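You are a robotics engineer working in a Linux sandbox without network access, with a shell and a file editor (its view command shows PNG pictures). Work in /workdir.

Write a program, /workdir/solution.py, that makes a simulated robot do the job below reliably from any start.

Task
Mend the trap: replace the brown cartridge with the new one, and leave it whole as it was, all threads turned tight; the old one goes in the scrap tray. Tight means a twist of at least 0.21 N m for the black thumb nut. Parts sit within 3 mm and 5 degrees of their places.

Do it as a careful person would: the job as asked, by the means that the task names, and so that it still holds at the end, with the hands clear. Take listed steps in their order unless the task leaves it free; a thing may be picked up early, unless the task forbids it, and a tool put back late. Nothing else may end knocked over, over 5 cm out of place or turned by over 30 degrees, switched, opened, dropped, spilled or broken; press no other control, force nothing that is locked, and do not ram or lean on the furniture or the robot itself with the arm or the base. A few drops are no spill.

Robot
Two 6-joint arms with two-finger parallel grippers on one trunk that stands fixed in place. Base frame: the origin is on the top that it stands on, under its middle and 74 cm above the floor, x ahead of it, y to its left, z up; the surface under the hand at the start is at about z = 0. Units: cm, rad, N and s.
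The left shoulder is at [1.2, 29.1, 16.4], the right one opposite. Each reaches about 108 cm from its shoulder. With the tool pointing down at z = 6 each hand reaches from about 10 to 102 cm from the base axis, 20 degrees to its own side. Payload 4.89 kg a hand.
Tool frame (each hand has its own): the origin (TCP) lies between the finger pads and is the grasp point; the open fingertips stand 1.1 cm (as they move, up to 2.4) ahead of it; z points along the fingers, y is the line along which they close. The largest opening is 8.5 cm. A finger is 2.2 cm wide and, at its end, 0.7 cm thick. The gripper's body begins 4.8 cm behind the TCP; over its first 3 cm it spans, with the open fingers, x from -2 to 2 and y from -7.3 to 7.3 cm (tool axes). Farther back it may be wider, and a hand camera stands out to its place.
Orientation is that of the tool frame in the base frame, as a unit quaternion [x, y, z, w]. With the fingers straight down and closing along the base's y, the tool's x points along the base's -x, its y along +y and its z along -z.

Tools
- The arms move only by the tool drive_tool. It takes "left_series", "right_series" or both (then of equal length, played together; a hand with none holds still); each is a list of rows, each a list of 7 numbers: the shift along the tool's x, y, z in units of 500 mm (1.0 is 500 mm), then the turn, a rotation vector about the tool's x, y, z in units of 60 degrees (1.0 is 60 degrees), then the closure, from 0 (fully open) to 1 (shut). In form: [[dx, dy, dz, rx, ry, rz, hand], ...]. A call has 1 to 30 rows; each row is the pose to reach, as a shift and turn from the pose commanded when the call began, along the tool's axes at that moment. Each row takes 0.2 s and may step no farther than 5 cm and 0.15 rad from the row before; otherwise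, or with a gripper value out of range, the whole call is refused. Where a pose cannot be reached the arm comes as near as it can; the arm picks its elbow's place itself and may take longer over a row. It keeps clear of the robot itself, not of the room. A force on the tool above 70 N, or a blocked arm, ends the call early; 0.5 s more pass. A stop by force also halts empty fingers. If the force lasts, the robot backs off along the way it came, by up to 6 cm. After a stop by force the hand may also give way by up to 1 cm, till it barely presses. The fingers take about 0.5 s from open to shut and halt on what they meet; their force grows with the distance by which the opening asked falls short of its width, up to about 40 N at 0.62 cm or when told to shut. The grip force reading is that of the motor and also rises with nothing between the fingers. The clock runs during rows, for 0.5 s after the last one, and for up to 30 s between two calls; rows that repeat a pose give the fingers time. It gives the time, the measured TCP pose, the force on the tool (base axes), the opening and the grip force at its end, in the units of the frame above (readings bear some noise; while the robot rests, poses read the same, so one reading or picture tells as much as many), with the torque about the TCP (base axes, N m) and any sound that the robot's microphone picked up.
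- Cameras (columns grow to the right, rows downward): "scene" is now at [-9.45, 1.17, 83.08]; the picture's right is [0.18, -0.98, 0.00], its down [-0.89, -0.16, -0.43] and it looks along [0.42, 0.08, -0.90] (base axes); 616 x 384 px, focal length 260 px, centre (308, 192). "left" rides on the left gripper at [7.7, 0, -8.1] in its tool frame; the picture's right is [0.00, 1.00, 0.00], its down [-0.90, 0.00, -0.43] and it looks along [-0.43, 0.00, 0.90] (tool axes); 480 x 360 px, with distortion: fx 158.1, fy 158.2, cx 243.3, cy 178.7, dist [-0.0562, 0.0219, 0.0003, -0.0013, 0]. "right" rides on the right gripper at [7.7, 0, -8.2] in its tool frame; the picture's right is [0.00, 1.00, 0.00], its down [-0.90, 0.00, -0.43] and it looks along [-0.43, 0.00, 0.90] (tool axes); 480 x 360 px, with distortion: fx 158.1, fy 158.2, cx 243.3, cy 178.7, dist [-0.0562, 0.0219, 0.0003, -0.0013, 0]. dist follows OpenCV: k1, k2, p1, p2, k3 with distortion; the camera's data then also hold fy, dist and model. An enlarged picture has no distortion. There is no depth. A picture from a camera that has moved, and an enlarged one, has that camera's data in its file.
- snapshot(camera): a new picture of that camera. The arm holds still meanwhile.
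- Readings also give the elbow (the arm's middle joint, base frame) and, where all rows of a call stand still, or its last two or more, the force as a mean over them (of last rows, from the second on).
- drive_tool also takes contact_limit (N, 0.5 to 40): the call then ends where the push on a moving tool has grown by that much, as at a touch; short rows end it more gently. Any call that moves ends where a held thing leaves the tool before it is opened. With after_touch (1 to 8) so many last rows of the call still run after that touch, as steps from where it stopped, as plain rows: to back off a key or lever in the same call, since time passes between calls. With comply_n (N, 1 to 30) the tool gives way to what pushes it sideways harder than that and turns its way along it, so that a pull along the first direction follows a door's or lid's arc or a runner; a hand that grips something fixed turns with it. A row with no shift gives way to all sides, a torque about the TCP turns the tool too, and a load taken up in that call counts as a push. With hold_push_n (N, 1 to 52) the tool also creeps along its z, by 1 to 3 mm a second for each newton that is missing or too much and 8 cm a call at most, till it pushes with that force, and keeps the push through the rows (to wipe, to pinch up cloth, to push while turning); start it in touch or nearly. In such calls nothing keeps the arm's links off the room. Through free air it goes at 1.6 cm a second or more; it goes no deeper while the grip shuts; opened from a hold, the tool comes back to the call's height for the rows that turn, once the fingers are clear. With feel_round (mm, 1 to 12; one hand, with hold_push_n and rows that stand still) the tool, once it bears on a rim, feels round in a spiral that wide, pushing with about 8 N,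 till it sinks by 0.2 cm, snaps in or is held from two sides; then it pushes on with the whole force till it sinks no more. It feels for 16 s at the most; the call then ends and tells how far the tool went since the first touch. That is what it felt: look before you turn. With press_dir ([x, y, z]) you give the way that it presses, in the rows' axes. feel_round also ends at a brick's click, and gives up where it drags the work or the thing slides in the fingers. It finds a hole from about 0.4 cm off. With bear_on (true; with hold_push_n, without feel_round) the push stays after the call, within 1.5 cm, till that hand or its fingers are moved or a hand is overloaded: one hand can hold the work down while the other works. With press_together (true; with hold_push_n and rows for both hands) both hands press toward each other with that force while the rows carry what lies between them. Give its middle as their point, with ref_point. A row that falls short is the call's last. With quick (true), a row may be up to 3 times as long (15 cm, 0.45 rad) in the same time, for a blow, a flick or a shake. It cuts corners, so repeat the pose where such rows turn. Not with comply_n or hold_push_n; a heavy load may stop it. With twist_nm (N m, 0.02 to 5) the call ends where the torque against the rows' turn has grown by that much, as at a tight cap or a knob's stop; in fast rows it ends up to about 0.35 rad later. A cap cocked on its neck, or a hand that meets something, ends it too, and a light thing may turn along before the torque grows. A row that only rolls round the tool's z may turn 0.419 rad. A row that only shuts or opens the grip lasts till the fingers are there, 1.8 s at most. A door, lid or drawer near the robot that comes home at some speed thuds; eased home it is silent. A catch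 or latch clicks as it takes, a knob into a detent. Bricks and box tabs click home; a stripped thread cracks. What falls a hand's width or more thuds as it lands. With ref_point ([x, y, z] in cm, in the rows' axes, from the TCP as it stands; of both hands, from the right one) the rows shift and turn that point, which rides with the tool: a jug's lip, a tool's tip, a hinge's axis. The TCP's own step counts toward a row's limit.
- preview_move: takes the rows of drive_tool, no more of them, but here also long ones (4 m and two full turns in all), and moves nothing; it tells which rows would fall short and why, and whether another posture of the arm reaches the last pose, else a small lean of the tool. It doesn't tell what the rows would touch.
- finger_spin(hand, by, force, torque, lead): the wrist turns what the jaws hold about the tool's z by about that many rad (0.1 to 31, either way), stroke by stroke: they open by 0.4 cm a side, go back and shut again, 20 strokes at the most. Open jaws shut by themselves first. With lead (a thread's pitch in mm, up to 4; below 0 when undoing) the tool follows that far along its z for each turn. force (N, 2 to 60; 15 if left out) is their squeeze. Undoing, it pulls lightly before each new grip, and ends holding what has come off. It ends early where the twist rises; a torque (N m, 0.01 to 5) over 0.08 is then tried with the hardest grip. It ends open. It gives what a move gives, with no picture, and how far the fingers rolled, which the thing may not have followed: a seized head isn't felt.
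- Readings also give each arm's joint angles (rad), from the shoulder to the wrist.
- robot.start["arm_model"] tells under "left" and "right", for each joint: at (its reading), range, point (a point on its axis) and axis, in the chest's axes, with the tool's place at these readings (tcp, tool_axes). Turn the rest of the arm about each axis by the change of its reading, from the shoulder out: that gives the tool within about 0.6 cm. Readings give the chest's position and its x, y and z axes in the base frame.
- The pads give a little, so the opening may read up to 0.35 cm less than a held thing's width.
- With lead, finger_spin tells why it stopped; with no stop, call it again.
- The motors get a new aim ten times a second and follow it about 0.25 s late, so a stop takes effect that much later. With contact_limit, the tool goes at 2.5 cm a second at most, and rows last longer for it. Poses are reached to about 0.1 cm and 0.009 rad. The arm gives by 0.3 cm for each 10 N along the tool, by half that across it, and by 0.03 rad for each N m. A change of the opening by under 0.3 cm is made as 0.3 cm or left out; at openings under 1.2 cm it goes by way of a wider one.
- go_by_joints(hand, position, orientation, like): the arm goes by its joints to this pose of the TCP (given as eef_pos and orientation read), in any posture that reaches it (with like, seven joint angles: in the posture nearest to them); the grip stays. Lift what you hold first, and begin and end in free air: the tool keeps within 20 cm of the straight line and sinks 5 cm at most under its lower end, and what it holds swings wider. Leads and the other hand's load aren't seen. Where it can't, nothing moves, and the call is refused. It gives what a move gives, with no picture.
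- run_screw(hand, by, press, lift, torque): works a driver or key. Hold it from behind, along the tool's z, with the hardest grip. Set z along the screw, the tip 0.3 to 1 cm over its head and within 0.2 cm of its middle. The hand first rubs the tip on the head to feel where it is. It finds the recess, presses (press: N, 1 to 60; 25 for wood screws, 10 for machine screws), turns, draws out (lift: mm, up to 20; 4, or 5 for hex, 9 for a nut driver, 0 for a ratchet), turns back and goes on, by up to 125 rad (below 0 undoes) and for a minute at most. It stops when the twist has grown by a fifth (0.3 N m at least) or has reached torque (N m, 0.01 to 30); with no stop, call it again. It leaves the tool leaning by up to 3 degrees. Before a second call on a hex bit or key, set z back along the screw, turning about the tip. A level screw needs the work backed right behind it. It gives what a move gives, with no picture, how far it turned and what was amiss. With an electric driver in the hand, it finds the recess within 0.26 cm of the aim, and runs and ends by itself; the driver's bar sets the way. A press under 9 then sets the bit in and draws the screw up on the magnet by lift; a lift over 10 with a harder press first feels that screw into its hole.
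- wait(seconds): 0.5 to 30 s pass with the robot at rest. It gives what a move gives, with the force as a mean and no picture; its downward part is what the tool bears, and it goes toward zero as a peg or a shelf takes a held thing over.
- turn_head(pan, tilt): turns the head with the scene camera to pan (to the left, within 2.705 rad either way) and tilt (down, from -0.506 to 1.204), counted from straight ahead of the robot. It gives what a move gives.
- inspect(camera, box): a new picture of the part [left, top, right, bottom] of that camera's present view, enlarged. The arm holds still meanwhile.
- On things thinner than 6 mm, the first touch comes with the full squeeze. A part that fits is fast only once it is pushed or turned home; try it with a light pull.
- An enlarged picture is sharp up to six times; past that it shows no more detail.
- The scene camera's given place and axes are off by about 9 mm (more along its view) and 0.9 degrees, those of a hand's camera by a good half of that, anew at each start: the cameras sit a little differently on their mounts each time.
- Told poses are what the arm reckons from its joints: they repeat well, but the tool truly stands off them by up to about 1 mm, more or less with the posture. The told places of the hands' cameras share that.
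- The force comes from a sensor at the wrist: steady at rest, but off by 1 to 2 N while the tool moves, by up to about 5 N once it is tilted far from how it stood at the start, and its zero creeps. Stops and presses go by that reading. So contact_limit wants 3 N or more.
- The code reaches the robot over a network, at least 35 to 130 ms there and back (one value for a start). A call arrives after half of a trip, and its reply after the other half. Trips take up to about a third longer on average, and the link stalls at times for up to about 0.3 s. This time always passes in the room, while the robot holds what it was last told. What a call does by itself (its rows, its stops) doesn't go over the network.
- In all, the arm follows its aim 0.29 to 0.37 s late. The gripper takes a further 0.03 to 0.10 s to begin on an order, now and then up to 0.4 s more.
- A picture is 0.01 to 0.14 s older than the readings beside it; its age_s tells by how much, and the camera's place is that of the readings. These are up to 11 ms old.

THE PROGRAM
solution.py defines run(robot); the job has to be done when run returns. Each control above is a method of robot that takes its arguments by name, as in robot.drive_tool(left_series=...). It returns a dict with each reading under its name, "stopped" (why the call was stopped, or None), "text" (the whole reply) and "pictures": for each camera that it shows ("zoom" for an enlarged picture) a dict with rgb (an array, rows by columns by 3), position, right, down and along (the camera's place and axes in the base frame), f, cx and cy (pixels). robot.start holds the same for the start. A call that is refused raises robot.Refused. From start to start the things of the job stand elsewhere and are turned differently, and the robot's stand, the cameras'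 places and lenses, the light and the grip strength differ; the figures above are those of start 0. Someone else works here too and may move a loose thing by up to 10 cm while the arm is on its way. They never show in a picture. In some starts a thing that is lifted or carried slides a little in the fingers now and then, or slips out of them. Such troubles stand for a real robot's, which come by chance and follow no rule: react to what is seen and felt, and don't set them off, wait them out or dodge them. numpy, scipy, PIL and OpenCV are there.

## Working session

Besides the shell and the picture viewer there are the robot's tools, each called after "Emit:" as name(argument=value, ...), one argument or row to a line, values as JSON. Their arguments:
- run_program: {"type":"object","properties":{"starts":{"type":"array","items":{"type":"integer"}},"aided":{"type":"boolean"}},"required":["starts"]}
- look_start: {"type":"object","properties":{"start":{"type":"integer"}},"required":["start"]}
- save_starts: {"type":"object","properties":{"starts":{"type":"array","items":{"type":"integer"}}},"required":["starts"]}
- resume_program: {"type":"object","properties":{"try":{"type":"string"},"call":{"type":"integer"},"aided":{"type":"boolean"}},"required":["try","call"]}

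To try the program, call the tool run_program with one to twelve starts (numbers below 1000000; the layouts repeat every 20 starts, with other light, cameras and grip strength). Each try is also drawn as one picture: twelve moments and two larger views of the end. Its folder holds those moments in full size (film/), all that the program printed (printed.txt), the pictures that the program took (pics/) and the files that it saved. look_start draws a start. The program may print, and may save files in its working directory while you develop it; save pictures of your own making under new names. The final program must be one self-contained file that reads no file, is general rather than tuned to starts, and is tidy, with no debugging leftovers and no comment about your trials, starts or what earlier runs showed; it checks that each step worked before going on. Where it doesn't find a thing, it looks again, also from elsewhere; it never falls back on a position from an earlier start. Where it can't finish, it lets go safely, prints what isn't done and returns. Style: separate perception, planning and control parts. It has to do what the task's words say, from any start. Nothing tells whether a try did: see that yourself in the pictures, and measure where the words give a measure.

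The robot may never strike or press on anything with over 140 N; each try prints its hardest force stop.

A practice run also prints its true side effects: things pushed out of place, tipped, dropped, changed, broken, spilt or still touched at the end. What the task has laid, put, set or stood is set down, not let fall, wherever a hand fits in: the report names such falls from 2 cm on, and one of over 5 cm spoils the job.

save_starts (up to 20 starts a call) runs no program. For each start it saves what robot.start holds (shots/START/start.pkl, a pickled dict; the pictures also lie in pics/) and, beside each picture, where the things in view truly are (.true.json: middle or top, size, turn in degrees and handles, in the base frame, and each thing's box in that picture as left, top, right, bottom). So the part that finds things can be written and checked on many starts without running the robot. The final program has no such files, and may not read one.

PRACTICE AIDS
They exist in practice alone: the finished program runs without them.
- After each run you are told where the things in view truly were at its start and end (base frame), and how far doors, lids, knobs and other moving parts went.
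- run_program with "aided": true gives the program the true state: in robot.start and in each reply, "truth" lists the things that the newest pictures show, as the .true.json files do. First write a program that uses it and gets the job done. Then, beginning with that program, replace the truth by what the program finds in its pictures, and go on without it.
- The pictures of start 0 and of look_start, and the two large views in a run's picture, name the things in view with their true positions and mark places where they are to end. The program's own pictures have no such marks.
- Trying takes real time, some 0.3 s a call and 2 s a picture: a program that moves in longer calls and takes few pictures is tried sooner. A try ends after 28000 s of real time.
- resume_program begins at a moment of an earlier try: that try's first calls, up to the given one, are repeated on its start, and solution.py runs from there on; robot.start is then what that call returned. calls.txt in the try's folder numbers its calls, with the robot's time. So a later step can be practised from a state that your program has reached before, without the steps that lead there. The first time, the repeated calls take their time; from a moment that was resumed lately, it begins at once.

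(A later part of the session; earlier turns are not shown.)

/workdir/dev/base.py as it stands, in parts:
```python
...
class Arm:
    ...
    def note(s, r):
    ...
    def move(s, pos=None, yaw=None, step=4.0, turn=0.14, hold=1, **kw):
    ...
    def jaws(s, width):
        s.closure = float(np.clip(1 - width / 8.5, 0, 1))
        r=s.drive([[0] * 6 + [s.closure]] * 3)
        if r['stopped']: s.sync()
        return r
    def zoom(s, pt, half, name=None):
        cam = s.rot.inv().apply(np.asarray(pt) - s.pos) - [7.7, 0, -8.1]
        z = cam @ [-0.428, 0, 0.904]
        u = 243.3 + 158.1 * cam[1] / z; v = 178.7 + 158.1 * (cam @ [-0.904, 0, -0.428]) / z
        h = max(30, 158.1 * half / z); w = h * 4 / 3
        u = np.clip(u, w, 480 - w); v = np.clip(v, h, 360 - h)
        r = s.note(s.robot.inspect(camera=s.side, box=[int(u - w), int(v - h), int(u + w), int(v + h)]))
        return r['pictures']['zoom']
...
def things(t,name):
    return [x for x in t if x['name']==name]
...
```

```bash
cd /workdir; cat > dev/e12.py <<'E'
def run(robot):
    def Z(p,z): return np.array([p[0],p[1],z],float)
    log=open('log.txt','w')
    def L(tag):
        a.zoom(a.pos-[0,0,2],9)
        n={round(x['centre'][1]-T[1]):x['yaw'] for x in a.truth if x['name']=='black thumb nut'}
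        print(tag,'w',a.width,'g',a.grip,'A',n.get(-4),'B',n.get(4),file=log,flush=True)
    def extra(r): return [l for l in r['text'].split('\n') if not l.startswith(('left','right','chest','head','time'))] or ''
    def turn(by,rate=0.05,n=6):
        r=a.move(None,a.yaw+by,turn=rate,hold=0); t=[a.torque[2]]; e=extra(r)
        for k in range(n): a.note(robot.wait(seconds=0.5)); t.append(a.torque[2])
        L('turn %+.2f %s T %s'%(by,e,[round(float(v)*100) for v in t]))
    T=np.array(things(robot.start['truth'],'red clamp bar')[0]['centre']); T[2]=0
    l = Arm(robot,'left'); l.move([50,36,44],0)
    a=Arm(robot,'right')
    a.move([a.pos[0],a.pos[1],max(34,a.pos[2])],0); a.move(Z(T,34)); a.jaws(4.4)
    A=T+[0,-4.4,0]; B=T+[0,4.4,0]
    def at(P,yaw):
        a.jaws(4.4); a.move(Z(a.cp,17)); a.move(Z(P,17)); a.move(None,yaw,turn=0.4); a.move(Z(P,14.05),contact_limit=6); a.jaws(0)
    a.move(Z(A,18),0)
    for k in range(4):
        for P in (A,B):
            at(P,2.0); L('grip')
            for j in range(3): turn(-0.08)
    for P in (A,B):
        at(P,2.0); turn(-2.0,0.15,2)
    for P in (A,B):
        at(P,2.0); turn(-2.0,0.15,2)
    for P in (A,B):
        at(P,0.0)
        for j in range(10): turn(0.12,0.05,3)
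    a.jaws(4.4); a.move(Z(a.cp,18))
E
cat dev/base.py dev/e12.py > solution.py
```

```text
(no output)
```

Emit:
run_program(
  starts=[26,27,28,29,30],
  aided=true,
)

```text
start 26: the program ran to its end; ended at 479 s after 407 calls; force stops 0; side effects: none; picture: runs/019_start26/film.png
truly, at the start (base frame, cm): new cartridge middle [40.3, -16.9, 2.8], turned 77.0 degrees; clear trap hood middle [28.5, -5.0, 6.8], turned -90.0 degrees; red clamp bar middle [28.5, -5.0, 10.9], turned -90.0 degrees; black thumb nut middle [28.5, -0.6, 12.4], turned -90.0 degrees; black thumb nut middle [28.5, -9.4, 12.4], turned -90.0 degrees; brown cartridge middle [28.5, -5.0, 6.1], turned -90.0 degrees; scrap tray top [30.5, 19.0, 0.4], turned -90.0 degrees; leaflet middle [59.6, -0.6, 13.3], turned -92.0 degrees; cream stem knob middle [43.5, -30.0, 2.8], turned 90.0 degrees; cream stem knob middle [43.5, -36.0, 2.8], turned 90.0 degrees; scrap tray middle [30.5, 19.0, 2.0], turned -90.0 degrees; cream stem knob middle [36.9, -30.0, 2.8], turned -90.0 degrees; cream stem knob middle [36.9, -36.0, 2.8], turned -90.0 degrees; fittings board middle [33.5, -33.0, 1.5], turned -90.0 degrees; centring ring middle [32.9, -30.0, 1.8], turned -90.0 degrees; centring ring middle [32.9, -36.0, 1.8], turned -90.0 degrees
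truly, at the end (base frame, cm): new cartridge middle [40.3, -16.9, 2.8], turned 77.0 degrees; clear trap hood middle [28.5, -5.0, 6.8], turned -90.0 degrees; red clamp bar middle [28.5, -5.0, 10.9], turned -90.0 degrees; black thumb nut middle [28.5, -0.6, 12.4], turned -65.0 degrees; black thumb nut middle [28.5, -9.4, 12.4], turned -68.0 degrees; brown cartridge middle [28.5, -5.0, 6.1], turned -90.0 degrees; scrap tray top [30.5, 19.0, 0.4], turned -90.0 degrees; scrap tray middle [30.5, 19.0, 2.0], turned -90.0 degrees; leaflet middle [59.6, -0.6, 13.3], turned -92.0 degrees; hose nipple middle [28.3, -30.0, 2.6], turned -90.0 degrees; knurled union nut middle [23.5, -29.7, 1.9], turned -90.0 degrees; centring ring middle [32.9, -30.0, 1.8], turned -90.0 degrees; cream stem knob middle [36.9, -30.0, 2.8], turned -90.0 degrees; cream stem knob middle [43.5, -30.0, 2.8], turned 90.0 degrees; fittings board middle [33.5, -33.0, 1.5], turned -90.0 degrees; blanking plug middle [28.3, -36.0, 2.6], turned -90.0 degrees

start 27: the program ran to its end; ended at 477 s after 407 calls; force stops 0; side effects: none; picture: runs/019_start27/film.png
truly, at the start (base frame, cm): new cartridge middle [23.5, 12.3, 2.8], turned -87.0 degrees; clear trap hood middle [23.5, 0.0, 6.8], turned -90.0 degrees; red clamp bar middle [23.5, 0.0, 10.9], turned -90.0 degrees; black thumb nut middle [23.5, 4.4, 12.4], turned -90.0 degrees; black thumb nut middle [23.5, -4.4, 12.4], turned -90.0 degrees; brown cartridge middle [23.5, 0.0, 6.1], turned -90.0 degrees; scrap tray top [25.5, 24.0, 0.4], turned -90.0 degrees; leaflet middle [51.6, 8.7, 13.3], turned -75.0 degrees; cream stem knob middle [38.5, -25.0, 2.8], turned 90.0 degrees; cream stem knob middle [38.5,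 -31.0, 2.8], turned 90.0 degrees; cream stem knob middle [31.9, -25.0, 2.8], turned -90.0 degrees; cream stem knob middle [31.9, -31.0, 2.8], turned -90.0 degrees; fittings board middle [28.5, -28.0, 1.5], turned -90.0 degrees
truly, at the end (base frame, cm): new cartridge middle [23.5, 12.3, 2.8], turned -87.0 degrees; clear trap hood middle [23.5, 0.0, 6.8], turned -90.0 degrees; red clamp bar middle [23.5, 0.0, 10.9], turned -90.0 degrees; black thumb nut middle [23.5, 4.4, 12.4], turned -65.0 degrees; black thumb nut middle [23.5, -4.4, 12.4], turned -68.0 degrees; brown cartridge middle [23.5, 0.0, 6.1], turned -90.0 degrees; scrap tray top [25.5, 24.0, 0.4], turned -90.0 degrees; scrap tray middle [25.5, 24.0, 2.0], turned -90.0 degrees; leaflet middle [51.6, 8.7, 13.3], turned -75.0 degrees; hose nipple middle [23.3, -25.0, 2.6], turned -90.0 degrees; knurled union nut middle [18.5, -24.7, 1.9], turned -90.0 degrees; centring ring middle [27.9, -25.0, 1.8], turned -90.0 degrees; cream stem knob middle [31.9, -25.0, 2.8], turned -90.0 degrees; cream stem knob middle [38.5, -25.0, 2.8], turned 90.0 degrees; fittings board middle [28.5, -28.0, 1.5], turned -90.0 degrees; blanking plug middle [23.3, -31.0, 2.6], turned -90.0 degrees

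start 28: the program ran to its end; ended at 460 s after 407 calls; force stops 0; side effects: none; picture: runs/019_start28/film.png
truly, at the start (base frame, cm): new cartridge middle [14.3, -19.8, 2.8], turned 23.0 degrees; clear trap hood middle [28.5, -5.0, 6.8], turned -90.0 degrees; red clamp bar middle [28.5, -5.0, 10.9], turned -90.0 degrees; black thumb nut middle [28.5, -0.6, 12.4], turned -90.0 degrees; black thumb nut middle [28.5, -9.4, 12.4], turned -90.0 degrees; brown cartridge middle [28.5, -5.0, 6.1], turned -90.0 degrees; scrap tray top [30.5, 19.0, 0.4], turned -90.0 degrees; cream stem knob middle [43.5, -36.0, 2.8], turned 90.0 degrees; cream stem knob middle [43.5, -30.0, 2.8], turned 90.0 degrees; leaflet middle [52.1, 0.4, 13.3], turned -85.0 degrees; cream stem knob middle [36.9, -36.0, 2.8], turned -90.0 degrees; cream stem knob middle [36.9, -30.0, 2.8], turned -90.0 degrees; fittings board middle [33.5, -33.0, 1.5], turned -90.0 degrees; centring ring middle [32.9, -36.0, 1.8], turned -90.0 degrees; leaflet middle [61.9, -62.0, 13.3], turned -90.0 degrees; centring ring middle [32.9, -30.0, 1.8], turned -90.0 degrees
truly, at the end (base frame, cm): new cartridge middle [14.3, -19.8, 2.8], turned 23.0 degrees; clear trap hood middle [28.5, -5.0, 6.8], turned -90.0 degrees; red clamp bar middle [28.5, -5.0, 10.9], turned -90.0 degrees; black thumb nut middle [28.5, -0.6, 12.4], turned -67.0 degrees; black thumb nut middle [28.5, -9.4, 12.4], turned -68.0 degrees; brown cartridge middle [28.5, -5.0, 6.1], turned -90.0 degrees; scrap tray top [30.5, 19.0, 0.4], turned -90.0 degrees; leaflet middle [52.1, 0.4, 13.3], turned -85.0 degrees; scrap tray middle [30.5, 19.0, 2.0], turned -90.0 degrees; hose nipple middle [28.3, -30.0,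 2.6], turned -90.0 degrees; knurled union nut middle [23.5, -29.7, 1.9], turned -90.0 degrees; centring ring middle [32.9, -30.0, 1.8], turned -90.0 degrees; cream stem knob middle [36.9, -30.0, 2.8], turned -90.0 degrees; cream stem knob middle [43.5, -30.0, 2.8], turned 90.0 degrees; fittings board middle [33.5, -33.0, 1.5], turned -90.0 degrees; blanking plug middle [28.3, -36.0, 2.6], turned -90.0 degrees

start 29: the program ran to its end; ended at 456 s after 407 calls; force stops 0; side effects: none; picture: runs/019_start29/film.png
truly, at the start (base frame, cm): new cartridge middle [11.8, -12.2, 2.8], turned -94.0 degrees; clear trap hood middle [23.5, 0.0, 6.8], turned -90.0 degrees; red clamp bar middle [23.5, 0.0, 10.9], turned -90.0 degrees; black thumb nut middle [23.5, 4.4, 12.4], turned -90.0 degrees; black thumb nut middle [23.5, -4.4, 12.4], turned -90.0 degrees; brown cartridge middle [23.5, 0.0, 6.1], turned -90.0 degrees; scrap tray top [25.5, 24.0, 0.4], turned -90.0 degrees; leaflet middle [45.8, 1.9, 13.3], turned -91.0 degrees; cream stem knob middle [38.5, -25.0, 2.8], turned 90.0 degrees; cream stem knob middle [38.5, -31.0, 2.8], turned 90.0 degrees; scrap tray middle [25.5, 24.0, 2.0], turned -90.0 degrees; cream stem knob middle [31.9, -25.0, 2.8], turned -90.0 degrees; cream stem knob middle [31.9, -31.0, 2.8], turned -90.0 degrees; fittings board middle [28.5, -28.0, 1.5], turned -90.0 degrees; centring ring middle [27.9, -25.0, 1.8], turned -90.0 degrees; centring ring middle [27.9, -31.0, 1.8], turned -90.0 degrees
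truly, at the end (base frame, cm): new cartridge middle [11.8, -12.2, 2.8], turned -94.0 degrees; clear trap hood middle [23.5, 0.0, 6.8], turned -90.0 degrees; red clamp bar middle [23.5, 0.0, 10.9], turned -90.0 degrees; black thumb nut middle [23.5, 4.4, 12.4], turned -66.0 degrees; black thumb nut middle [23.5, -4.4, 12.4], turned -72.0 degrees; brown cartridge middle [23.5, 0.0, 6.1], turned -90.0 degrees; scrap tray top [25.5, 24.0, 0.4], turned -90.0 degrees; leaflet middle [45.8, 1.9, 13.3], turned -91.0 degrees; scrap tray middle [25.5, 24.0, 2.0], turned -90.0 degrees; hose nipple middle [23.3, -25.0, 2.6], turned -90.0 degrees; knurled union nut middle [18.5, -24.7, 1.9], turned -90.0 degrees; centring ring middle [27.9, -25.0, 1.8], turned -90.0 degrees; cream stem knob middle [31.9, -25.0, 2.8], turned -90.0 degrees; cream stem knob middle [38.5, -25.0, 2.8], turned 90.0 degrees; fittings board middle [28.5, -28.0, 1.5], turned -90.0 degrees; blanking plug middle [23.3, -31.0, 2.6], turned -90.0 degrees

start 30: the program ran to its end; ended at 432 s after 407 calls; force stops 0; side effects: none; picture: runs/019_start30/film.png
truly, at the start (base frame, cm): new cartridge middle [26.2, -15.5, 2.8], turned 112.0 degrees; clear trap hood middle [23.5, 0.0, 6.8], turned -90.0 degrees; red clamp bar middle [23.5, 0.0, 10.9], turned -90.0 degrees; black thumb nut middle [23.5, 4.4, 12.4], turned -90.0 degrees; black thumb nut middle [23.5, -4.4, 12.4], turned -90.0 degrees; brown cartridge middle [23.5, 0.0, 6.1], turned -90.0 degrees; scrap tray top [25.5, 24.0, 0.4], turned -90.0 degrees; cream stem knob middle [38.5, -25.0, 2.8], turned 90.0 degrees; cream stem knob middle [38.5, -31.0, 2.8], turned 90.0 degrees; cream stem knob middle [31.9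, -25.0, 2.8], turned -90.0 degrees; cream stem knob middle [31.9, -31.0, 2.8], turned -90.0 degrees; leaflet middle [51.8, 2.8, 13.3], turned -96.0 degrees; fittings board middle [28.5, -28.0, 1.5], turned -90.0 degrees; centring ring middle [27.9, -25.0, 1.8], turned -90.0 degrees; centring ring middle [27.9, -31.0, 1.8], turned -90.0 degrees; hose nipple middle [23.3, -25.0, 2.6], turned -90.0 degrees
truly, at the end (base frame, cm): new cartridge middle [26.2, -15.5, 2.8], turned 112.0 degrees; clear trap hood middle [23.5, 0.0, 6.8], turned -90.0 degrees; red clamp bar middle [23.5, 0.0, 10.9], turned -90.0 degrees; black thumb nut middle [23.5, 4.4, 12.4], turned -64.0 degrees; black thumb nut middle [23.5, -4.4, 12.4], turned -68.0 degrees; brown cartridge middle [23.5, 0.0, 6.1], turned -90.0 degrees; scrap tray top [25.5, 24.0, 0.4], turned -90.0 degrees; scrap tray middle [25.5, 24.0, 2.0], turned -90.0 degrees; leaflet middle [51.8, 2.8, 13.3], turned -96.0 degrees; hose nipple middle [23.3, -25.0, 2.6], turned -90.0 degrees; knurled union nut middle [18.5, -24.7, 1.9], turned -90.0 degrees; centring ring middle [27.9, -25.0, 1.8], turned -90.0 degrees; cream stem knob middle [31.9, -25.0, 2.8], turned -90.0 degrees; cream stem knob middle [38.5, -25.0, 2.8], turned 90.0 degrees; fittings board middle [28.5, -28.0, 1.5], turned -90.0 degrees; blanking plug middle [23.3, -31.0, 2.6], turned -90.0 degrees
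```

```bash
cd /workdir; cut -c1-130 runs/019_start26/log.txt; for s in 27 28 29 30; do echo == $s; grep -E "turn -2|crack" runs/019_start$s/log.txt | cut -c1-130; done; echo; sed -n 1,18p runs/019_start30/log.txt; tail -20 runs/019_start30/log.txt
```

```text
grip w 2.95 g 30.8 A -90.0 B -90.0
turn -0.08  T [12, 6, 4, 4, 3, 0, 4] w 2.95 g 31.0 A -94.0 B -90.0
turn -0.08  T [8, 5, 4, 3, -3, 1, -2] w 2.95 g 31.1 A -99.0 B -90.0
turn -0.08  T [16, 7, 6, 5, 4, 2, 1] w 2.95 g 30.9 A -103.0 B -90.0
grip w 2.95 g 31.7 A -103.0 B -90.0
turn -0.08  T [12, 6, 3, 5, 2, 0, 2] w 2.95 g 32.4 A -103.0 B -94.0
turn -0.08  T [16, 7, 7, 4, 4, 3, 3] w 2.95 g 31.8 A -103.0 B -99.0
turn -0.08  T [23, 16, 6, 8, 7, 1, 5] w 2.95 g 31.7 A -103.0 B -103.0
grip w 2.95 g 31.9 A -103.0 B -103.0
turn -0.08  T [26, 16, 10, 9, 13, 13, 13] w 2.95 g 31.9 A -107.0 B -103.0
turn -0.08  T [29, 9, 6, 5, 6, 12, 11] w 2.95 g 31.6 A -112.0 B -103.0
turn -0.08  T [42, 23, 9, 5, 17, 3, 20] w 2.95 g 31.8 A -116.0 B -103.0
grip w 2.95 g 31.6 A -116.0 B -103.0
turn -0.08  T [28, 13, 19, 10, 16, 12, 18] w 2.95 g 32.0 A -116.0 B -107.0
turn -0.08  T [42, 33, 16, 1, 21, 12, 9] w 2.95 g 32.2 A -116.0 B -112.0
turn -0.08  T [33, 21, 23, 18, 21, 4, 15] w 2.95 g 31.4 A -116.0 B -116.0
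grip w 2.95 g 31.4 A -116.0 B -116.0
turn -0.08  T [40, 18, 21, 11, -4, -3, 7] w 2.93 g 32.1 A -117.0 B -116.0
turn -0.08  T [49, 32, 6, 18, 10, 1, -2] w 2.88 g 32.0 A -120.0 B -116.0
turn -0.08  T [23, 23, -3, 6, -2, -8, -10] w 2.88 g 32.1 A -123.0 B -116.0
grip w 2.95 g 31.8 A -123.0 B -116.0
turn -0.08  T [44, 19, 13, 16, 3, -5, 2] w 2.93 g 31.9 A -123.0 B -116.0
turn -0.08  T [51, 28, 13, 33, 24, 11, 10] w 2.88 g 32.0 A -123.0 B -119.0
turn -0.08  T [55, 29, 18, 12, 26, 9, 24] w 2.88 g 31.9 A -123.0 B -123.0
grip w 3.0 g 31.9 A -123.0 B -123.0
turn -0.08  T [33, 25, 17, -3, -5, 5, 4] w 2.95 g 31.4 A -124.0 B -123.0
turn -0.08  T [15, 0, -8, -15, -15, -3, -4] w 2.93 g 31.3 A -123.0 B -123.0
turn -0.08  T [15, 26, 4, 0, 18, 0, 5] w 2.88 g 31.6 A -124.0 B -123.0
grip w 3.0 g 32.1 A -124.0 B -123.0
turn -0.08  T [30, 13, 3, 6, 6, -1, -4] w 2.95 g 31.7 A -124.0 B -123.0
turn -0.08  T [23, 12, 3, -6, -7, -10, -3] w 2.93 g 32.1 A -124.0 B -123.0
turn -0.08  T [51, 40, 31, 16, 19, 1, 3] w 2.88 g 31.8 A -124.0 B -124.0
turn -2.00  T [56, 32, 26] w 2.95 g 30.5 A -130.0 B -124.0
turn -2.00  T [40, 27, 1] w 2.95 g 32.4 A -130.0 B -125.0
turn -2.00  T [68, 47, 40] w 2.93 g 30.0 A -131.0 B -125.0
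turn -2.00  T [33, 13, 23] w 2.95 g 31.8 A -131.0 B -126.0
turn +0.12  T [-53, -36, 16, -24] w 2.88 g 31.9 A -129.0 B -126.0
turn +0.12  T [-39, -11, -26, -28] w 2.93 g 31.8 A -123.0 B -126.0
turn +0.12  T [-13, 1, 9, 2] w 2.93 g 32.2 A -116.0 B -126.0
turn +0.12  T [-3, -4, 1, -16] w 2.93 g 31.6 A -110.0 B -126.0
turn +0.12  T [0, -22, 9, 2] w 2.93 g 31.5 A -103.0 B -126.0
turn +0.12  T [-18, 13, 2, -1] w 2.93 g 31.5 A -96.0 B -126.0
turn +0.12  T [16, -10, 16, 12] w 2.93 g 31.9 A -89.0 B -126.0
turn +0.12  T [-14, -4, -4, -4] w 2.93 g 32.0 A -82.0 B -126.0
turn +0.12  T [-6, -4, -3, -1] w 2.93 g 31.8 A -75.0 B -126.0
turn +0.12  T [-9, 0, -2, 0] w 2.93 g 32.1 A -68.0 B -126.0
turn +0.12  T [-32, -14, -8, 11] w 2.93 g 29.8 A -68.0 B -125.0
turn +0.12  T [-28, 2, 8, -7] w 2.93 g 30.2 A -68.0 B -119.0
turn +0.12  T [-3, -9, -7, -5] w 2.93 g 29.8 A -68.0 B -112.0
turn +0.12  T [-15, -9, 0, -5] w 2.93 g 30.4 A -68.0 B -105.0
turn +0.12  T [-8, 0, 0, 1] w 2.93 g 30.2 A -68.0 B -99.0
turn +0.12  T [-4, 0, -2, -2] w 2.93 g 30.3 A -68.0 B -92.0
turn +0.12  T [-3, 0, 2, 3] w 2.93 g 30.8 A -68.0 B -85.0
turn +0.12  T [-2, 1, 0, 4] w 2.93 g 30.8 A -68.0 B -78.0
turn +0.12  T [0, 6, 2, 1] w 2.93 g 30.1 A -68.0 B -71.0
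turn +0.12  T [-2, 1, 3, 3] w 2.93 g 29.9 A -68.0 B -65.0
== 27
turn -2.00  T [20, 21, 27] w 2.92 g 39.6 A -133.0 B -122.0
turn -2.00  T [30, 18, 6] w 2.96 g 39.8 A -133.0 B -125.0
turn -2.00  T [33, 2, -5] w 2.87 g 40.1 A -134.0 B -125.0
turn -2.00  T [39, 17, 6] w 2.96 g 39.5 A -134.0 B -126.0
== 28
turn -2.00  T [6, 3, 18] w 2.87 g 40.9 A -134.0 B -123.0
turn -2.00  T [45, 15, 29] w 2.97 g 41.0 A -134.0 B -127.0
turn -2.00  T [34, 4, -15] w 2.87 g 41.2 A -134.0 B -127.0
turn -2.00  T [56, 25, 10] w 2.97 g 40.6 A -134.0 B -128.0
== 29
turn -2.00  T [29, -21, 9] w 2.92 g 34.7 A -137.0 B -123.0
turn -2.00  T [63, 35, 22] w 2.96 g 34.6 A -137.0 B -129.0
turn -2.00  T [27, 20, -2] w 2.92 g 34.9 A -139.0 B -129.0
turn -2.00  T [77, 40, 40] w 2.92 g 34.8 A -139.0 B -130.0
== 30
turn -2.00  T [59, 17, 7] w 2.93 g 32.5 A -131.0 B -122.0
turn -2.00  T [41, 20, 13] w 2.95 g 32.1 A -131.0 B -125.0
turn -2.00  T [65, 18, 5] w 2.93 g 32.8 A -132.0 B -125.0
turn -2.00  T [46, 33, 28] w 2.95 g 32.5 A -132.0 B -126.0

grip w 2.95 g 32.4 A -90.0 B -90.0
turn -0.08  T [9, 7, 4, 4, 4, 5, 4] w 2.95 g 32.7 A -94.0 B -90.0
turn -0.08  T [12, 8, 7, 7, 7, 5, 6] w 2.95 g 32.6 A -99.0 B -90.0
turn -0.08  T [17, 8, 6, 6, 6, 6, 5] w 2.95 g 32.5 A -104.0 B -90.0
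grip w 2.95 g 32.5 A -104.0 B -90.0
turn -0.08  T [15, 8, 6, 6, 7, 4, 5] w 2.95 g 33.3 A -104.0 B -94.0
turn -0.08  T [21, 8, 9, 8, 7, 4, 6] w 2.95 g 32.5 A -104.0 B -99.0
turn -0.08  T [23, 10, 9, 8, 6, 5, 3] w 2.95 g 32.9 A -104.0 B -103.0
grip w 2.95 g 33.1 A -104.0 B -103.0
turn -0.08  T [31, 17, 12, 9, 10, 8, 1] w 2.95 g 32.9 A -108.0 B -103.0
turn -0.08  T [30, 20, 6, 18, 20, 2, 17] w 2.95 g 32.5 A -112.0 B -103.0
turn -0.08  T [41, 17, 25, 24, 21, 17, 1] w 2.95 g 32.4 A -117.0 B -103.0
grip w 2.95 g 33.1 A -117.0 B -103.0
turn -0.08  T [36, 14, 14, 12, 15, 15, 14] w 2.95 g 32.5 A -117.0 B -107.0
turn -0.08  T [32, 21, 23, 12, 12, 2, 2] w 2.95 g 32.3 A -117.0 B -111.0
turn -0.08  T [42, 24, 25, 26, 26, 14, 2] w 2.95 g 32.7 A -117.0 B -116.0
grip w 2.95 g 32.8 A -117.0 B -116.0
turn -0.08  T [42, 10, 10, 11, 7, -15, -16] w 2.93 g 32.1 A -117.0 B -116.0
turn +0.12  T [-61, -32, -13, -9] w 2.93 g 32.7 A -130.0 B -126.0
turn +0.12  T [-25, -25, -24, 4] w 2.93 g 32.6 A -124.0 B -126.0
turn +0.12  T [-15, -17, -17, -25] w 2.93 g 33.0 A -117.0 B -126.0
turn +0.12  T [-7, -5, -16, -6] w 2.93 g 32.9 A -110.0 B -126.0
turn +0.12  T [-3, 7, -21, 9] w 2.93 g 32.6 A -103.0 B -126.0
turn +0.12  T [-20, -17, -15, -1] w 2.93 g 32.6 A -96.0 B -126.0
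turn +0.12  T [-16, 12, -2, -9] w 2.93 g 32.9 A -89.0 B -126.0
turn +0.12  T [-15, 1, -7, 0] w 2.93 g 32.6 A -82.0 B -126.0
turn +0.12  T [-1, -1, -2, -2] w 2.93 g 32.5 A -75.0 B -126.0
turn +0.12  T [-7, -4, -4, -5] w 2.93 g 32.9 A -68.0 B -126.0
turn +0.12  T [-31, -5, 10, 15] w 2.93 g 30.5 A -68.0 B -125.0
turn +0.12  T [-28, -15, 8, 6] w 2.93 g 30.7 A -68.0 B -119.0
turn +0.12  T [-18, -1, -3, -6] w 2.93 g 30.9 A -68.0 B -112.0
turn +0.12  T [-9, -6, 2, -4] w 2.93 g 31.1 A -68.0 B -105.0
turn +0.12  T [-8, -3, 2, 1] w 2.93 g 31.1 A -68.0 B -98.0
turn +0.12  T [-1, -2, 2, -1] w 2.93 g 30.8 A -68.0 B -92.0
turn +0.12  T [-3, 0, 6, 5] w 2.93 g 30.8 A -68.0 B -85.0
turn +0.12  T [2, -4, 0, 2] w 2.93 g 30.8 A -68.0 B -78.0
turn +0.12  T [-1, -1, -2, -2] w 2.93 g 31.0 A -68.0 B -71.0
turn +0.12  T [-2, -1, 1, 0] w 2.93 g 31.6 A -68.0 B -64.0
```

```bash
cd /workdir; awk '/^> level/{f++} f==1' runs/018_start25/log.txt | grep -E "twist_nm|^> (snug|run_down|turn_nut)|height" | head -60 | sed -E "s/p=\[[^]]*\]//; s/; the commanded.*//; s/F=\[[^]]*\]//" | cut -c1-150
```

```text
> run_down thumb nut
> turn_nut thumb nut -5.6
  352 t=647.6 drive 15 {'twist_nm': 0.16}  j7=2.80 w=3.0  Tz=0.03 
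> turn_nut thumb nut -5.6
  356 t=658.1 drive 15 {'twist_nm': 0.16}  j7=2.80 w=3.0  Tz=0.03 
> turn_nut thumb nut -5.6
  360 t=669.0 drive 15 {'twist_nm': 0.16}  j7=2.80 w=2.93  Tz=0.0 
> run_down thumb nut
> turn_nut thumb nut -5.6
  369 t=687.0 drive 15 {'twist_nm': 0.16}  j7=2.80 w=2.93  Tz=0.03 
> turn_nut thumb nut -5.6
  373 t=697.9 drive 15 {'twist_nm': 0.16}  j7=2.80 w=3.0  Tz=0.03 
> turn_nut thumb nut -5.6
  377 t=708.8 drive 15 {'twist_nm': 0.16}  j7=2.81 w=2.95  Tz=0.03 
> snug thumb nut
> turn_nut thumb nut -2.4
  381 t=720.1 drive 25 {'twist_nm': 0.12}  j7=2.05 w=2.95  Tz=0.02 
> turn_nut thumb nut -2.4
  385 t=732.0 drive 25 {'twist_nm': 0.12}  j7=1.32 w=2.95  Tz=0.03 
> turn_nut thumb nut -2.4
  389 t=743.9 drive 25 {'twist_nm': 0.12}  j7=0.58 w=2.95  Tz=0.02 
> turn_nut thumb nut -2.4
  393 t=755.6 drive 25 {'twist_nm': 0.12}  j7=-0.17 w=2.95  Tz=0.04 
> turn_nut thumb nut -2.4
  394 t=760.8 drive 25 {'twist_nm': 0.12}  j7=1.94 w=2.95  Tz=-0.08 ['stopped in row 22 (right hand): the torque grew by the amount asked
> turn_nut thumb nut 2.4
> snug thumb nut
> turn_nut thumb nut -2.4
  404 t=780.4 drive 25 {'twist_nm': 0.12}  j7=2.05 w=2.93  Tz=-0.01 
> turn_nut thumb nut -2.4
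  408 t=791.6 drive 25 {'twist_nm': 0.12}  j7=1.31 w=2.93  Tz=-0.01 
> turn_nut thumb nut -2.4
  412 t=802.9 drive 25 {'twist_nm': 0.12}  j7=0.57 w=2.93  Tz=-0.01 
> turn_nut thumb nut -2.4
  416 t=814.2 drive 25 {'twist_nm': 0.12}  j7=-0.18 w=2.88  Tz=0.01 
> turn_nut thumb nut -2.4
  417 t=820.6 drive 25 {'twist_nm': 0.12}  j7=1.90 w=2.88  Tz=-0.47 ['stopped in row 22 (right hand): the torque grew by the amount asked
> turn_nut thumb nut 2.4
> snug thumb nut
> turn_nut thumb nut -2.4
  428 t=838.4 drive 25 {'twist_nm': 0.12}  j7=-0.44 w=2.93  Tz=-0.15 ['stopped in row 2 (right hand): the torque grew by the amount asked
> turn_nut thumb nut 1.0
> turn_nut thumb nut -1.4
  438 t=853.1 drive 15 {'twist_nm': 0.12}  j7=-0.50 w=3.0  Tz=-0.47 ['stopped in row 2 (right hand): the torque grew by the amount asked
= height_at [28.51, -9.4, 0.0] 13.3 -> 13.28
= height_at [28.49, -0.6, 0.0] 13.3 -> 13.34
> turn_nut thumb nut -0.3
  461 t=887.7 drive 10 {'twist_nm': 0.378}  j7=-0.50 w=3.0  Tz=-0.5 ['stopped in row 3 (right hand): the torque grew by the amount asked
> turn_nut thumb nut -0.3
  470 t=902.5 drive 10 {'twist_nm': 0.378}  j7=-1.16 w=2.93  Tz=0.06 
> turn_nut thumb nut -0.17
  478 t=915.5 drive 6 {'twist_nm': 0.378}  j7=-0.35 w=2.95  Tz=0.2 
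> turn_nut thumb nut -0.17
  486 t=928.2 drive 6 {'twist_nm': 0.378}  j7=-0.98 w=2.93  Tz=0.09 
> turn_nut thumb nut -0.17
  494 t=940.2 drive 6 {'twist_nm': 0.378}  j7=-0.27 w=2.88  Tz=-0.32 ['stopped in row 4 (right hand): the torque grew by the amount asked
> turn_nut thumb nut -0.17
  503 t=954.7 drive 6 {'twist_nm': 0.378}  j7=-0.81 w=2.93  Tz=0.1 
> turn_nut thumb nut -0.17
  511 t=966.4 drive 6 {'twist_nm': 0.378}  j7=-0.26 w=2.88  Tz=-0.53 ['stopped in row 3 (right hand): the torque grew by the amount asked
```

```bash
cd /workdir; grep -E "^  (39[3-9]|40[0-3]|41[2-9]|42[0-9]|43[0-9]|45[5-9]|46[01]) " runs/018_start25/log.txt | sed -E "s/; the commanded.*//" | cut -c1-170
```

```text
  393 t=755.6 drive 25 {'twist_nm': 0.12} p=[28.43, -0.62, 14.07] j7=-0.17 w=2.95 F=[-4.5, -1.0, 0.5] Tz=0.04 
  394 t=760.8 drive 25 {'twist_nm': 0.12} p=[28.46, -0.5, 14.03] j7=1.94 w=2.95 F=[-0.7, -1.8, 1.1] Tz=-0.08 ['stopped in row 22 (right hand): the torque grew by the amou
  395 t=762.1 drive 3  p=[28.46, -0.5, 14.03] j7=1.94 w=2.95 F=[0.16, -0.93, 0.25] Tz=-0.04 
  396 t=764.4 drive 7  p=[28.44, -0.62, 14.07] j7=-0.46 w=2.95 F=[-0.5, -4.9, 0.9] Tz=-0.02 
  397 t=765.9 drive 3  p=[28.45, -0.5, 14.06] j7=-0.46 w=4.4 F=[-0.11, -1.52, -0.07] Tz=0.01 
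  398 t=767.2 drive 3  p=[28.42, -0.54, 17.64] j7=-0.46 w=4.4 F=[0.3, -0.4, -0.3] Tz=-0.01 
  399 t=768.8 drive 4  p=[28.47, -9.4, 17.66] j7=-0.63 w=4.4 F=[-0.2, -0.6, 0.4] Tz=0.0 
  400 t=769.9 drive 2  p=[28.47, -9.4, 17.65] j7=-0.35 w=4.4 F=[0.0, -0.6, 0.0] Tz=0.0 
  401 t=772.0 drive 7 {'contact_limit': 5} p=[28.5, -9.38, 14.21] j7=-0.35 w=4.4 F=[0.1, -0.6, 0.4] Tz=0.01 
  402 t=773.1 drive 2 {'contact_limit': 5} p=[28.51, -9.38, 14.22] j7=-0.35 w=4.4 F=[0.16, -0.77, 0.3] Tz=0.01 
  403 t=774.6 drive 3  p=[28.47, -9.35, 14.24] j7=-0.35 w=2.93 F=[-1.66, 0.34, 0.92] Tz=0.04 
  412 t=802.9 drive 25 {'twist_nm': 0.12} p=[28.48, -9.37, 14.09] j7=0.57 w=2.93 F=[-0.5, -1.6, 0.6] Tz=-0.01 
  413 t=804.4 drive 3  p=[28.49, -9.37, 14.09] j7=0.57 w=4.35 F=[-0.15, -0.63, -0.12] Tz=0.0 
  414 t=806.9 drive 9  p=[28.48, -9.37, 14.06] j7=-2.57 w=4.35 F=[0.4, -0.5, -0.2] Tz=0.0 
  415 t=808.5 drive 3  p=[28.48, -9.37, 14.08] j7=-2.57 w=2.88 F=[0.42, -0.68, 0.09] Tz=0.01 
  416 t=814.2 drive 25 {'twist_nm': 0.12} p=[28.48, -9.37, 14.04] j7=-0.18 w=2.88 F=[-0.3, -1.2, 0.1] Tz=0.01 
  417 t=820.6 drive 25 {'twist_nm': 0.12} p=[28.48, -9.34, 13.99] j7=1.90 w=2.88 F=[-0.2, -0.2, -0.1] Tz=-0.47 ['stopped in row 22 (right hand): the torque grew by the am
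  418 t=822.0 drive 3  p=[28.48, -9.34, 13.99] j7=1.88 w=2.88 F=[0.02, -0.62, 1.05] Tz=-0.16 
  419 t=825.0 drive 7  p=[28.47, -9.37, 13.98] j7=-0.52 w=3.0 F=[1.9, 0.7, -2.2] Tz=-0.27 
  420 t=827.4 drive 3  p=[28.47, -9.4, 14.05] j7=-0.52 w=4.44 F=[0.3, -0.58, -1.03] Tz=0.0 
  421 t=828.7 drive 3  p=[28.47, -9.37, 17.67] j7=-0.52 w=4.44 F=[0.1, -0.7, -0.5] Tz=0.0 
  422 t=830.2 drive 4  p=[28.34, -0.64, 17.66] j7=-0.36 w=4.44 F=[0.2, -0.8, -0.9] Tz=0.0 
  423 t=831.3 drive 2  p=[28.36, -0.66, 17.67] j7=-0.46 w=4.44 F=[-0.5, -0.5, -0.5] Tz=0.01 
  424 t=833.6 drive 8 {'contact_limit': 5} p=[28.35, -0.62, 14.1] j7=-0.46 w=4.44 F=[0.1, -1.0, -0.1] Tz=0.01 
  425 t=834.8 drive 2 {'contact_limit': 5} p=[28.35, -0.63, 14.1] j7=-0.46 w=4.44 F=[0.08, -0.97, -0.14] Tz=0.01 
  426 t=835.9 drive 2  p=[28.58, -0.54, 14.09] j7=-0.46 w=4.44 F=[-0.3, -0.9, 0.1] Tz=0.02 
  427 t=837.4 drive 3  p=[28.49, -0.5, 14.13] j7=-0.46 w=2.93 F=[-2.61, 0.21, 0.75] Tz=0.01 
  428 t=838.4 drive 25 {'twist_nm': 0.12} p=[28.49, -0.51, 14.13] j7=-0.44 w=2.93 F=[1.5, 0.0, -0.3] Tz=-0.15 ['stopped in row 2 (right hand): the torque grew by the amou
  429 t=839.7 drive 3  p=[28.49, -0.51, 14.13] j7=-0.45 w=2.93 F=[-0.03, -0.97, 0.43] Tz=-0.06 
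  430 t=841.2 drive 4  p=[28.44, -0.51, 14.15] j7=-1.44 w=2.93 F=[-0.8, -1.7, 1.1] Tz=0.01 
  431 t=842.9 drive 3  p=[28.44, -0.5, 14.15] j7=-1.44 w=4.4 F=[0.12, -1.05, -0.37] Tz=0.01 
  432 t=844.2 drive 3  p=[28.49, -0.52, 17.71] j7=-1.44 w=4.4 F=[0.2, -0.4, -0.9] Tz=-0.01 
  433 t=845.8 drive 4  p=[28.43, -9.44, 17.69] j7=-1.61 w=4.4 F=[0.4, -0.7, -0.2] Tz=0.0 
  434 t=847.3 drive 4  p=[28.49, -9.42, 17.67] j7=-0.52 w=4.4 F=[0.1, -0.7, -0.3] Tz=0.01 
  435 t=849.6 drive 8 {'contact_limit': 5} p=[28.5, -9.42, 14.09] j7=-0.52 w=4.4 F=[0.2, -1.1, 0.1] Tz=0.01 
  436 t=850.7 drive 2 {'contact_limit': 5} p=[28.5, -9.43, 14.08] j7=-0.52 w=4.4 F=[0.28, -0.94, 0.03] Tz=0.0 
  437 t=852.3 drive 3  p=[28.46, -9.4, 14.08] j7=-0.52 w=3.0 F=[-0.25, -0.28, 0.81] Tz=-0.08 
  438 t=853.1 drive 15 {'twist_nm': 0.12} p=[28.44, -9.4, 14.02] j7=-0.50 w=3.0 F=[-0.1, 0.2, 0.4] Tz=-0.47 ['stopped in row 2 (right hand): the torque grew by the amount
  439 t=854.4 drive 3  p=[28.44, -9.4, 14.01] j7=-0.52 w=3.0 F=[0.12, -0.29, 0.43] Tz=-0.26 
  455 t=879.0 drive 2  p=[28.45, -0.56, 17.71] j7=-0.36 w=4.35 F=[0.0, -1.5, -0.1] Tz=-0.01 
  456 t=880.6 drive 4  p=[28.46, -9.42, 17.65] j7=-0.52 w=4.35 F=[0.3, -0.3, -0.3] Tz=0.0 
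  457 t=881.7 drive 2  p=[28.47, -9.42, 17.64] j7=-0.52 w=4.35 F=[0.2, -0.3, -0.2] Tz=0.0 
  458 t=884.0 drive 8 {'contact_limit': 5} p=[28.5, -9.4, 14.07] j7=-0.52 w=4.35 F=[-0.1, -1.1, 0.1] Tz=0.02 
  459 t=885.1 drive 2 {'contact_limit': 5} p=[28.49, -9.41, 14.06] j7=-0.52 w=4.35 F=[-0.11, -1.21, 0.33] Tz=0.02 
  460 t=886.6 drive 3  p=[28.46, -9.38, 14.06] j7=-0.52 w=3.0 F=[-0.23, -0.85, 0.67] Tz=-0.05 
  461 t=887.7 drive 10 {'twist_nm': 0.378} p=[28.46, -9.38, 14.03] j7=-0.50 w=3.0 F=[-0.1, -0.6, 0.2] Tz=-0.5 ['stopped in row 3 (right hand): the torque grew by the amou
```

```bash
cd /workdir; cat dev/lab.py; ls tmp/*.py; cat tmp/moves.py | head -40; head -c 900 runs/018_start22/pics.jsonl; ls runs/018_start22/pics | head
```

```text
import sys, json, glob, os, numpy as np, cv2
sys.path.insert(0,'/workdir/src')
def pic(f):
    f=f[:-4] if f.endswith('.png') else f
    p=json.load(open(f+'.json')); p['rgb']=cv2.imread(f+'.png')[:,:,::-1].copy(); return p
def load(*names):
    g={}
    for n in names: exec(compile(open(f'/workdir/src/{n}.py').read(),n,'exec'),g)
    return g
def sheet(ims,cols,out='/workdir/tmp/a.png',w=None):
    if not ims: return
    if w: ims=[cv2.resize(i,(w,int(round(i.shape[0]*w/i.shape[1]))),interpolation=cv2.INTER_AREA) for i in ims]
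    H=max(i.shape[0] for i in ims); W=max(i.shape[1] for i in ims); o=[]
    for i in ims:
        c=np.zeros((H,W,3),np.uint8); c[:i.shape[0],:i.shape[1]]=i if i.ndim==3 else i[...,None]; o.append(c)
    while len(o)%cols: o.append(np.zeros_like(o[0]))
    cv2.imwrite(out,np.vstack([np.hstack(o[i:i+cols]) for i in range(0,len(o),cols)])[:,:,::-1])
def dots(im,uv,col,k=1):
    for p in np.reshape(uv,(-1,2)):
        if np.all(np.isfinite(p)) and np.abs(p).max()<5000: cv2.circle(im,(int(round((p[0]+.5)*k*16-8)),int(round((p[1]+.5)*k*16-8))),16,col,-1,cv2.LINE_AA,4)
def label(im,s,y=14): cv2.putText(im,s,(3,y),0,0.45,(255,255,0),1,cv2.LINE_AA)
KEY={'black thumb nut':'NUT','red clamp bar':'BAR','clear trap hood':'HOOD','brown cartridge':'OLD','new cartridge':'NEW'}
def shots(d,g):
    """records of a spied run with their View"""
    fs=sorted(glob.glob(d+'/pics/*_zoom.png')); R=[json.loads(l) for l in open(d+'/pics.jsonl')]; fs=fs[len(fs)-len(R):]
    for f,r in zip(fs,R):
        r['file']=f
        r['view']=lambda r=r,f=f: g['View'](pic(f),np.array(r['mount']),g['finger_solids'](np.array(r['pos']),np.array(r['axes']),r['width']) if r['camera']!='scene' else ())
    return R
def show(v,k=1,gain=None):
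    im=v.image*(gain or min(3,170/np.quantile(v.image,0.9))); im=np.clip(im,0,255).astype(np.uint8)
    return cv2.resize(im,None,fx=k,fy=k,interpolation=cv2.INTER_CUBIC) if k!=1 else im
ALL=('a_model','b_see','c_parts','d_plan','e_ctl','f_job')
tmp/dims.py
tmp/f1.py
tmp/f2.py
tmp/f3.py
tmp/f4.py
tmp/f5.py
tmp/f6.py
tmp/fd.py
tmp/flats.py
tmp/hoodv.py
tmp/lyv.py
tmp/mont.py
tmp/moves.py
tmp/planv.py
tmp/roomv.py
tmp/sheet.py
tmp/sol_015.py
tmp/t1.py
tmp/t2.py
tmp/t3.py
tmp/t4.py
tmp/t5.py
tmp/t6.py
tmp/tq.py
import re,sys,ast,glob,numpy as np
for d in sys.argv[1:]:
    L=open(d+'/log.txt').read().split('\n'); last={}; step=''; out=[]; pos=None; held=''
    for l in L:
        if l.startswith('> '): step=l[2:30]
        m=re.search(r' p=(\[.*?\]) j7.* w=([\d.]+)',l)
        if m: pos=np.array(ast.literal_eval(m[1]))
        if ' inspect ' in l:
            T=ast.literal_eval(l[l.index('['):]); n=l.split()[0]
            for name,c,yaw,tilt in T:
                c=np.array(c)
                if name in last and name!='nut' and np.linalg.norm(last[name]-c)>0.5 and c[2]<4 and last[name][2]<4 : out.append(f'{n} {step} {name} {last[name].tolist()}->{c.tolist()}')
                last[name]=c
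                if pos is not None and np.hypot(*(pos-c)[:2])<1.2 and c[2]>pos[2]-5.5 and pos[2]>17 and c[2]>13.9:
                    exp={'nut':1.65,'bar':1.95,'hood':2.5,'old':2.25,'new':2.25}[name]; e=c-pos+[0,0,exp]
                    if np.abs(e).max()>0.19 or tilt>1: out.append(f'{n} {step} {name} inhand {np.round(e,1).tolist()} tilt {tilt}')
    print(d); [print('   ',o) for o in out]
{"n": 7, "camera": "scene", "eye": [-9.53, 0.01, 82.94], "f": 628.5, "cx": 309.3, "truth": [{"name": "new cartridge", "centre": [41.7, -5.6, 2.8], "size": [4.0, 4.0, 5.5], "yaw": -87.0, "tilt": 0, "foot_top_z": [0.0, 5.5]}, {"name": "clear trap hood", "centre": [28.5, -5.0, 6.8], "size": [5.8, 5.8, 7.0], "yaw": -90.0, "tilt": 0, "foot_top_z": [3.3, 10.3]}, {"name": "red clamp bar", "centre": [28.5, -5.0, 10.9], "size": [11.6, 2.4, 1.2], "yaw": -90.0, "tilt": 0, "foot_top_z": [10.3, 11.5]}, {"name": "black thumb nut", "centre": [28.5, -0.6, 12.4], "size": [3.0, 3.0, 1.8], "yaw": -90.0, "tilt": 0, "foot_top_z": [11.5, 13.3]}, {"name": "black thumb nut", "centre": [28.5, -9.4, 12.4], "size": [3.0, 3.0, 1.8], "yaw": -90.0, "tilt": 0, "foot_top_z": [11.5, 13.3]}, {"name": "brown cartridge", "centre": [28.5, -5.0, 6.1], "size": [4.0, 4.0, 5.5], "yaw": -90.0, "tilt": 0, "foot_top_z": [3.3, 8.8]000_left.json
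000_left.png
000_right.json
000_right.png
000_scene.json
000_scene.png
007_scene.json
007_scene.png
008_zoom.json
008_zoom.png
```

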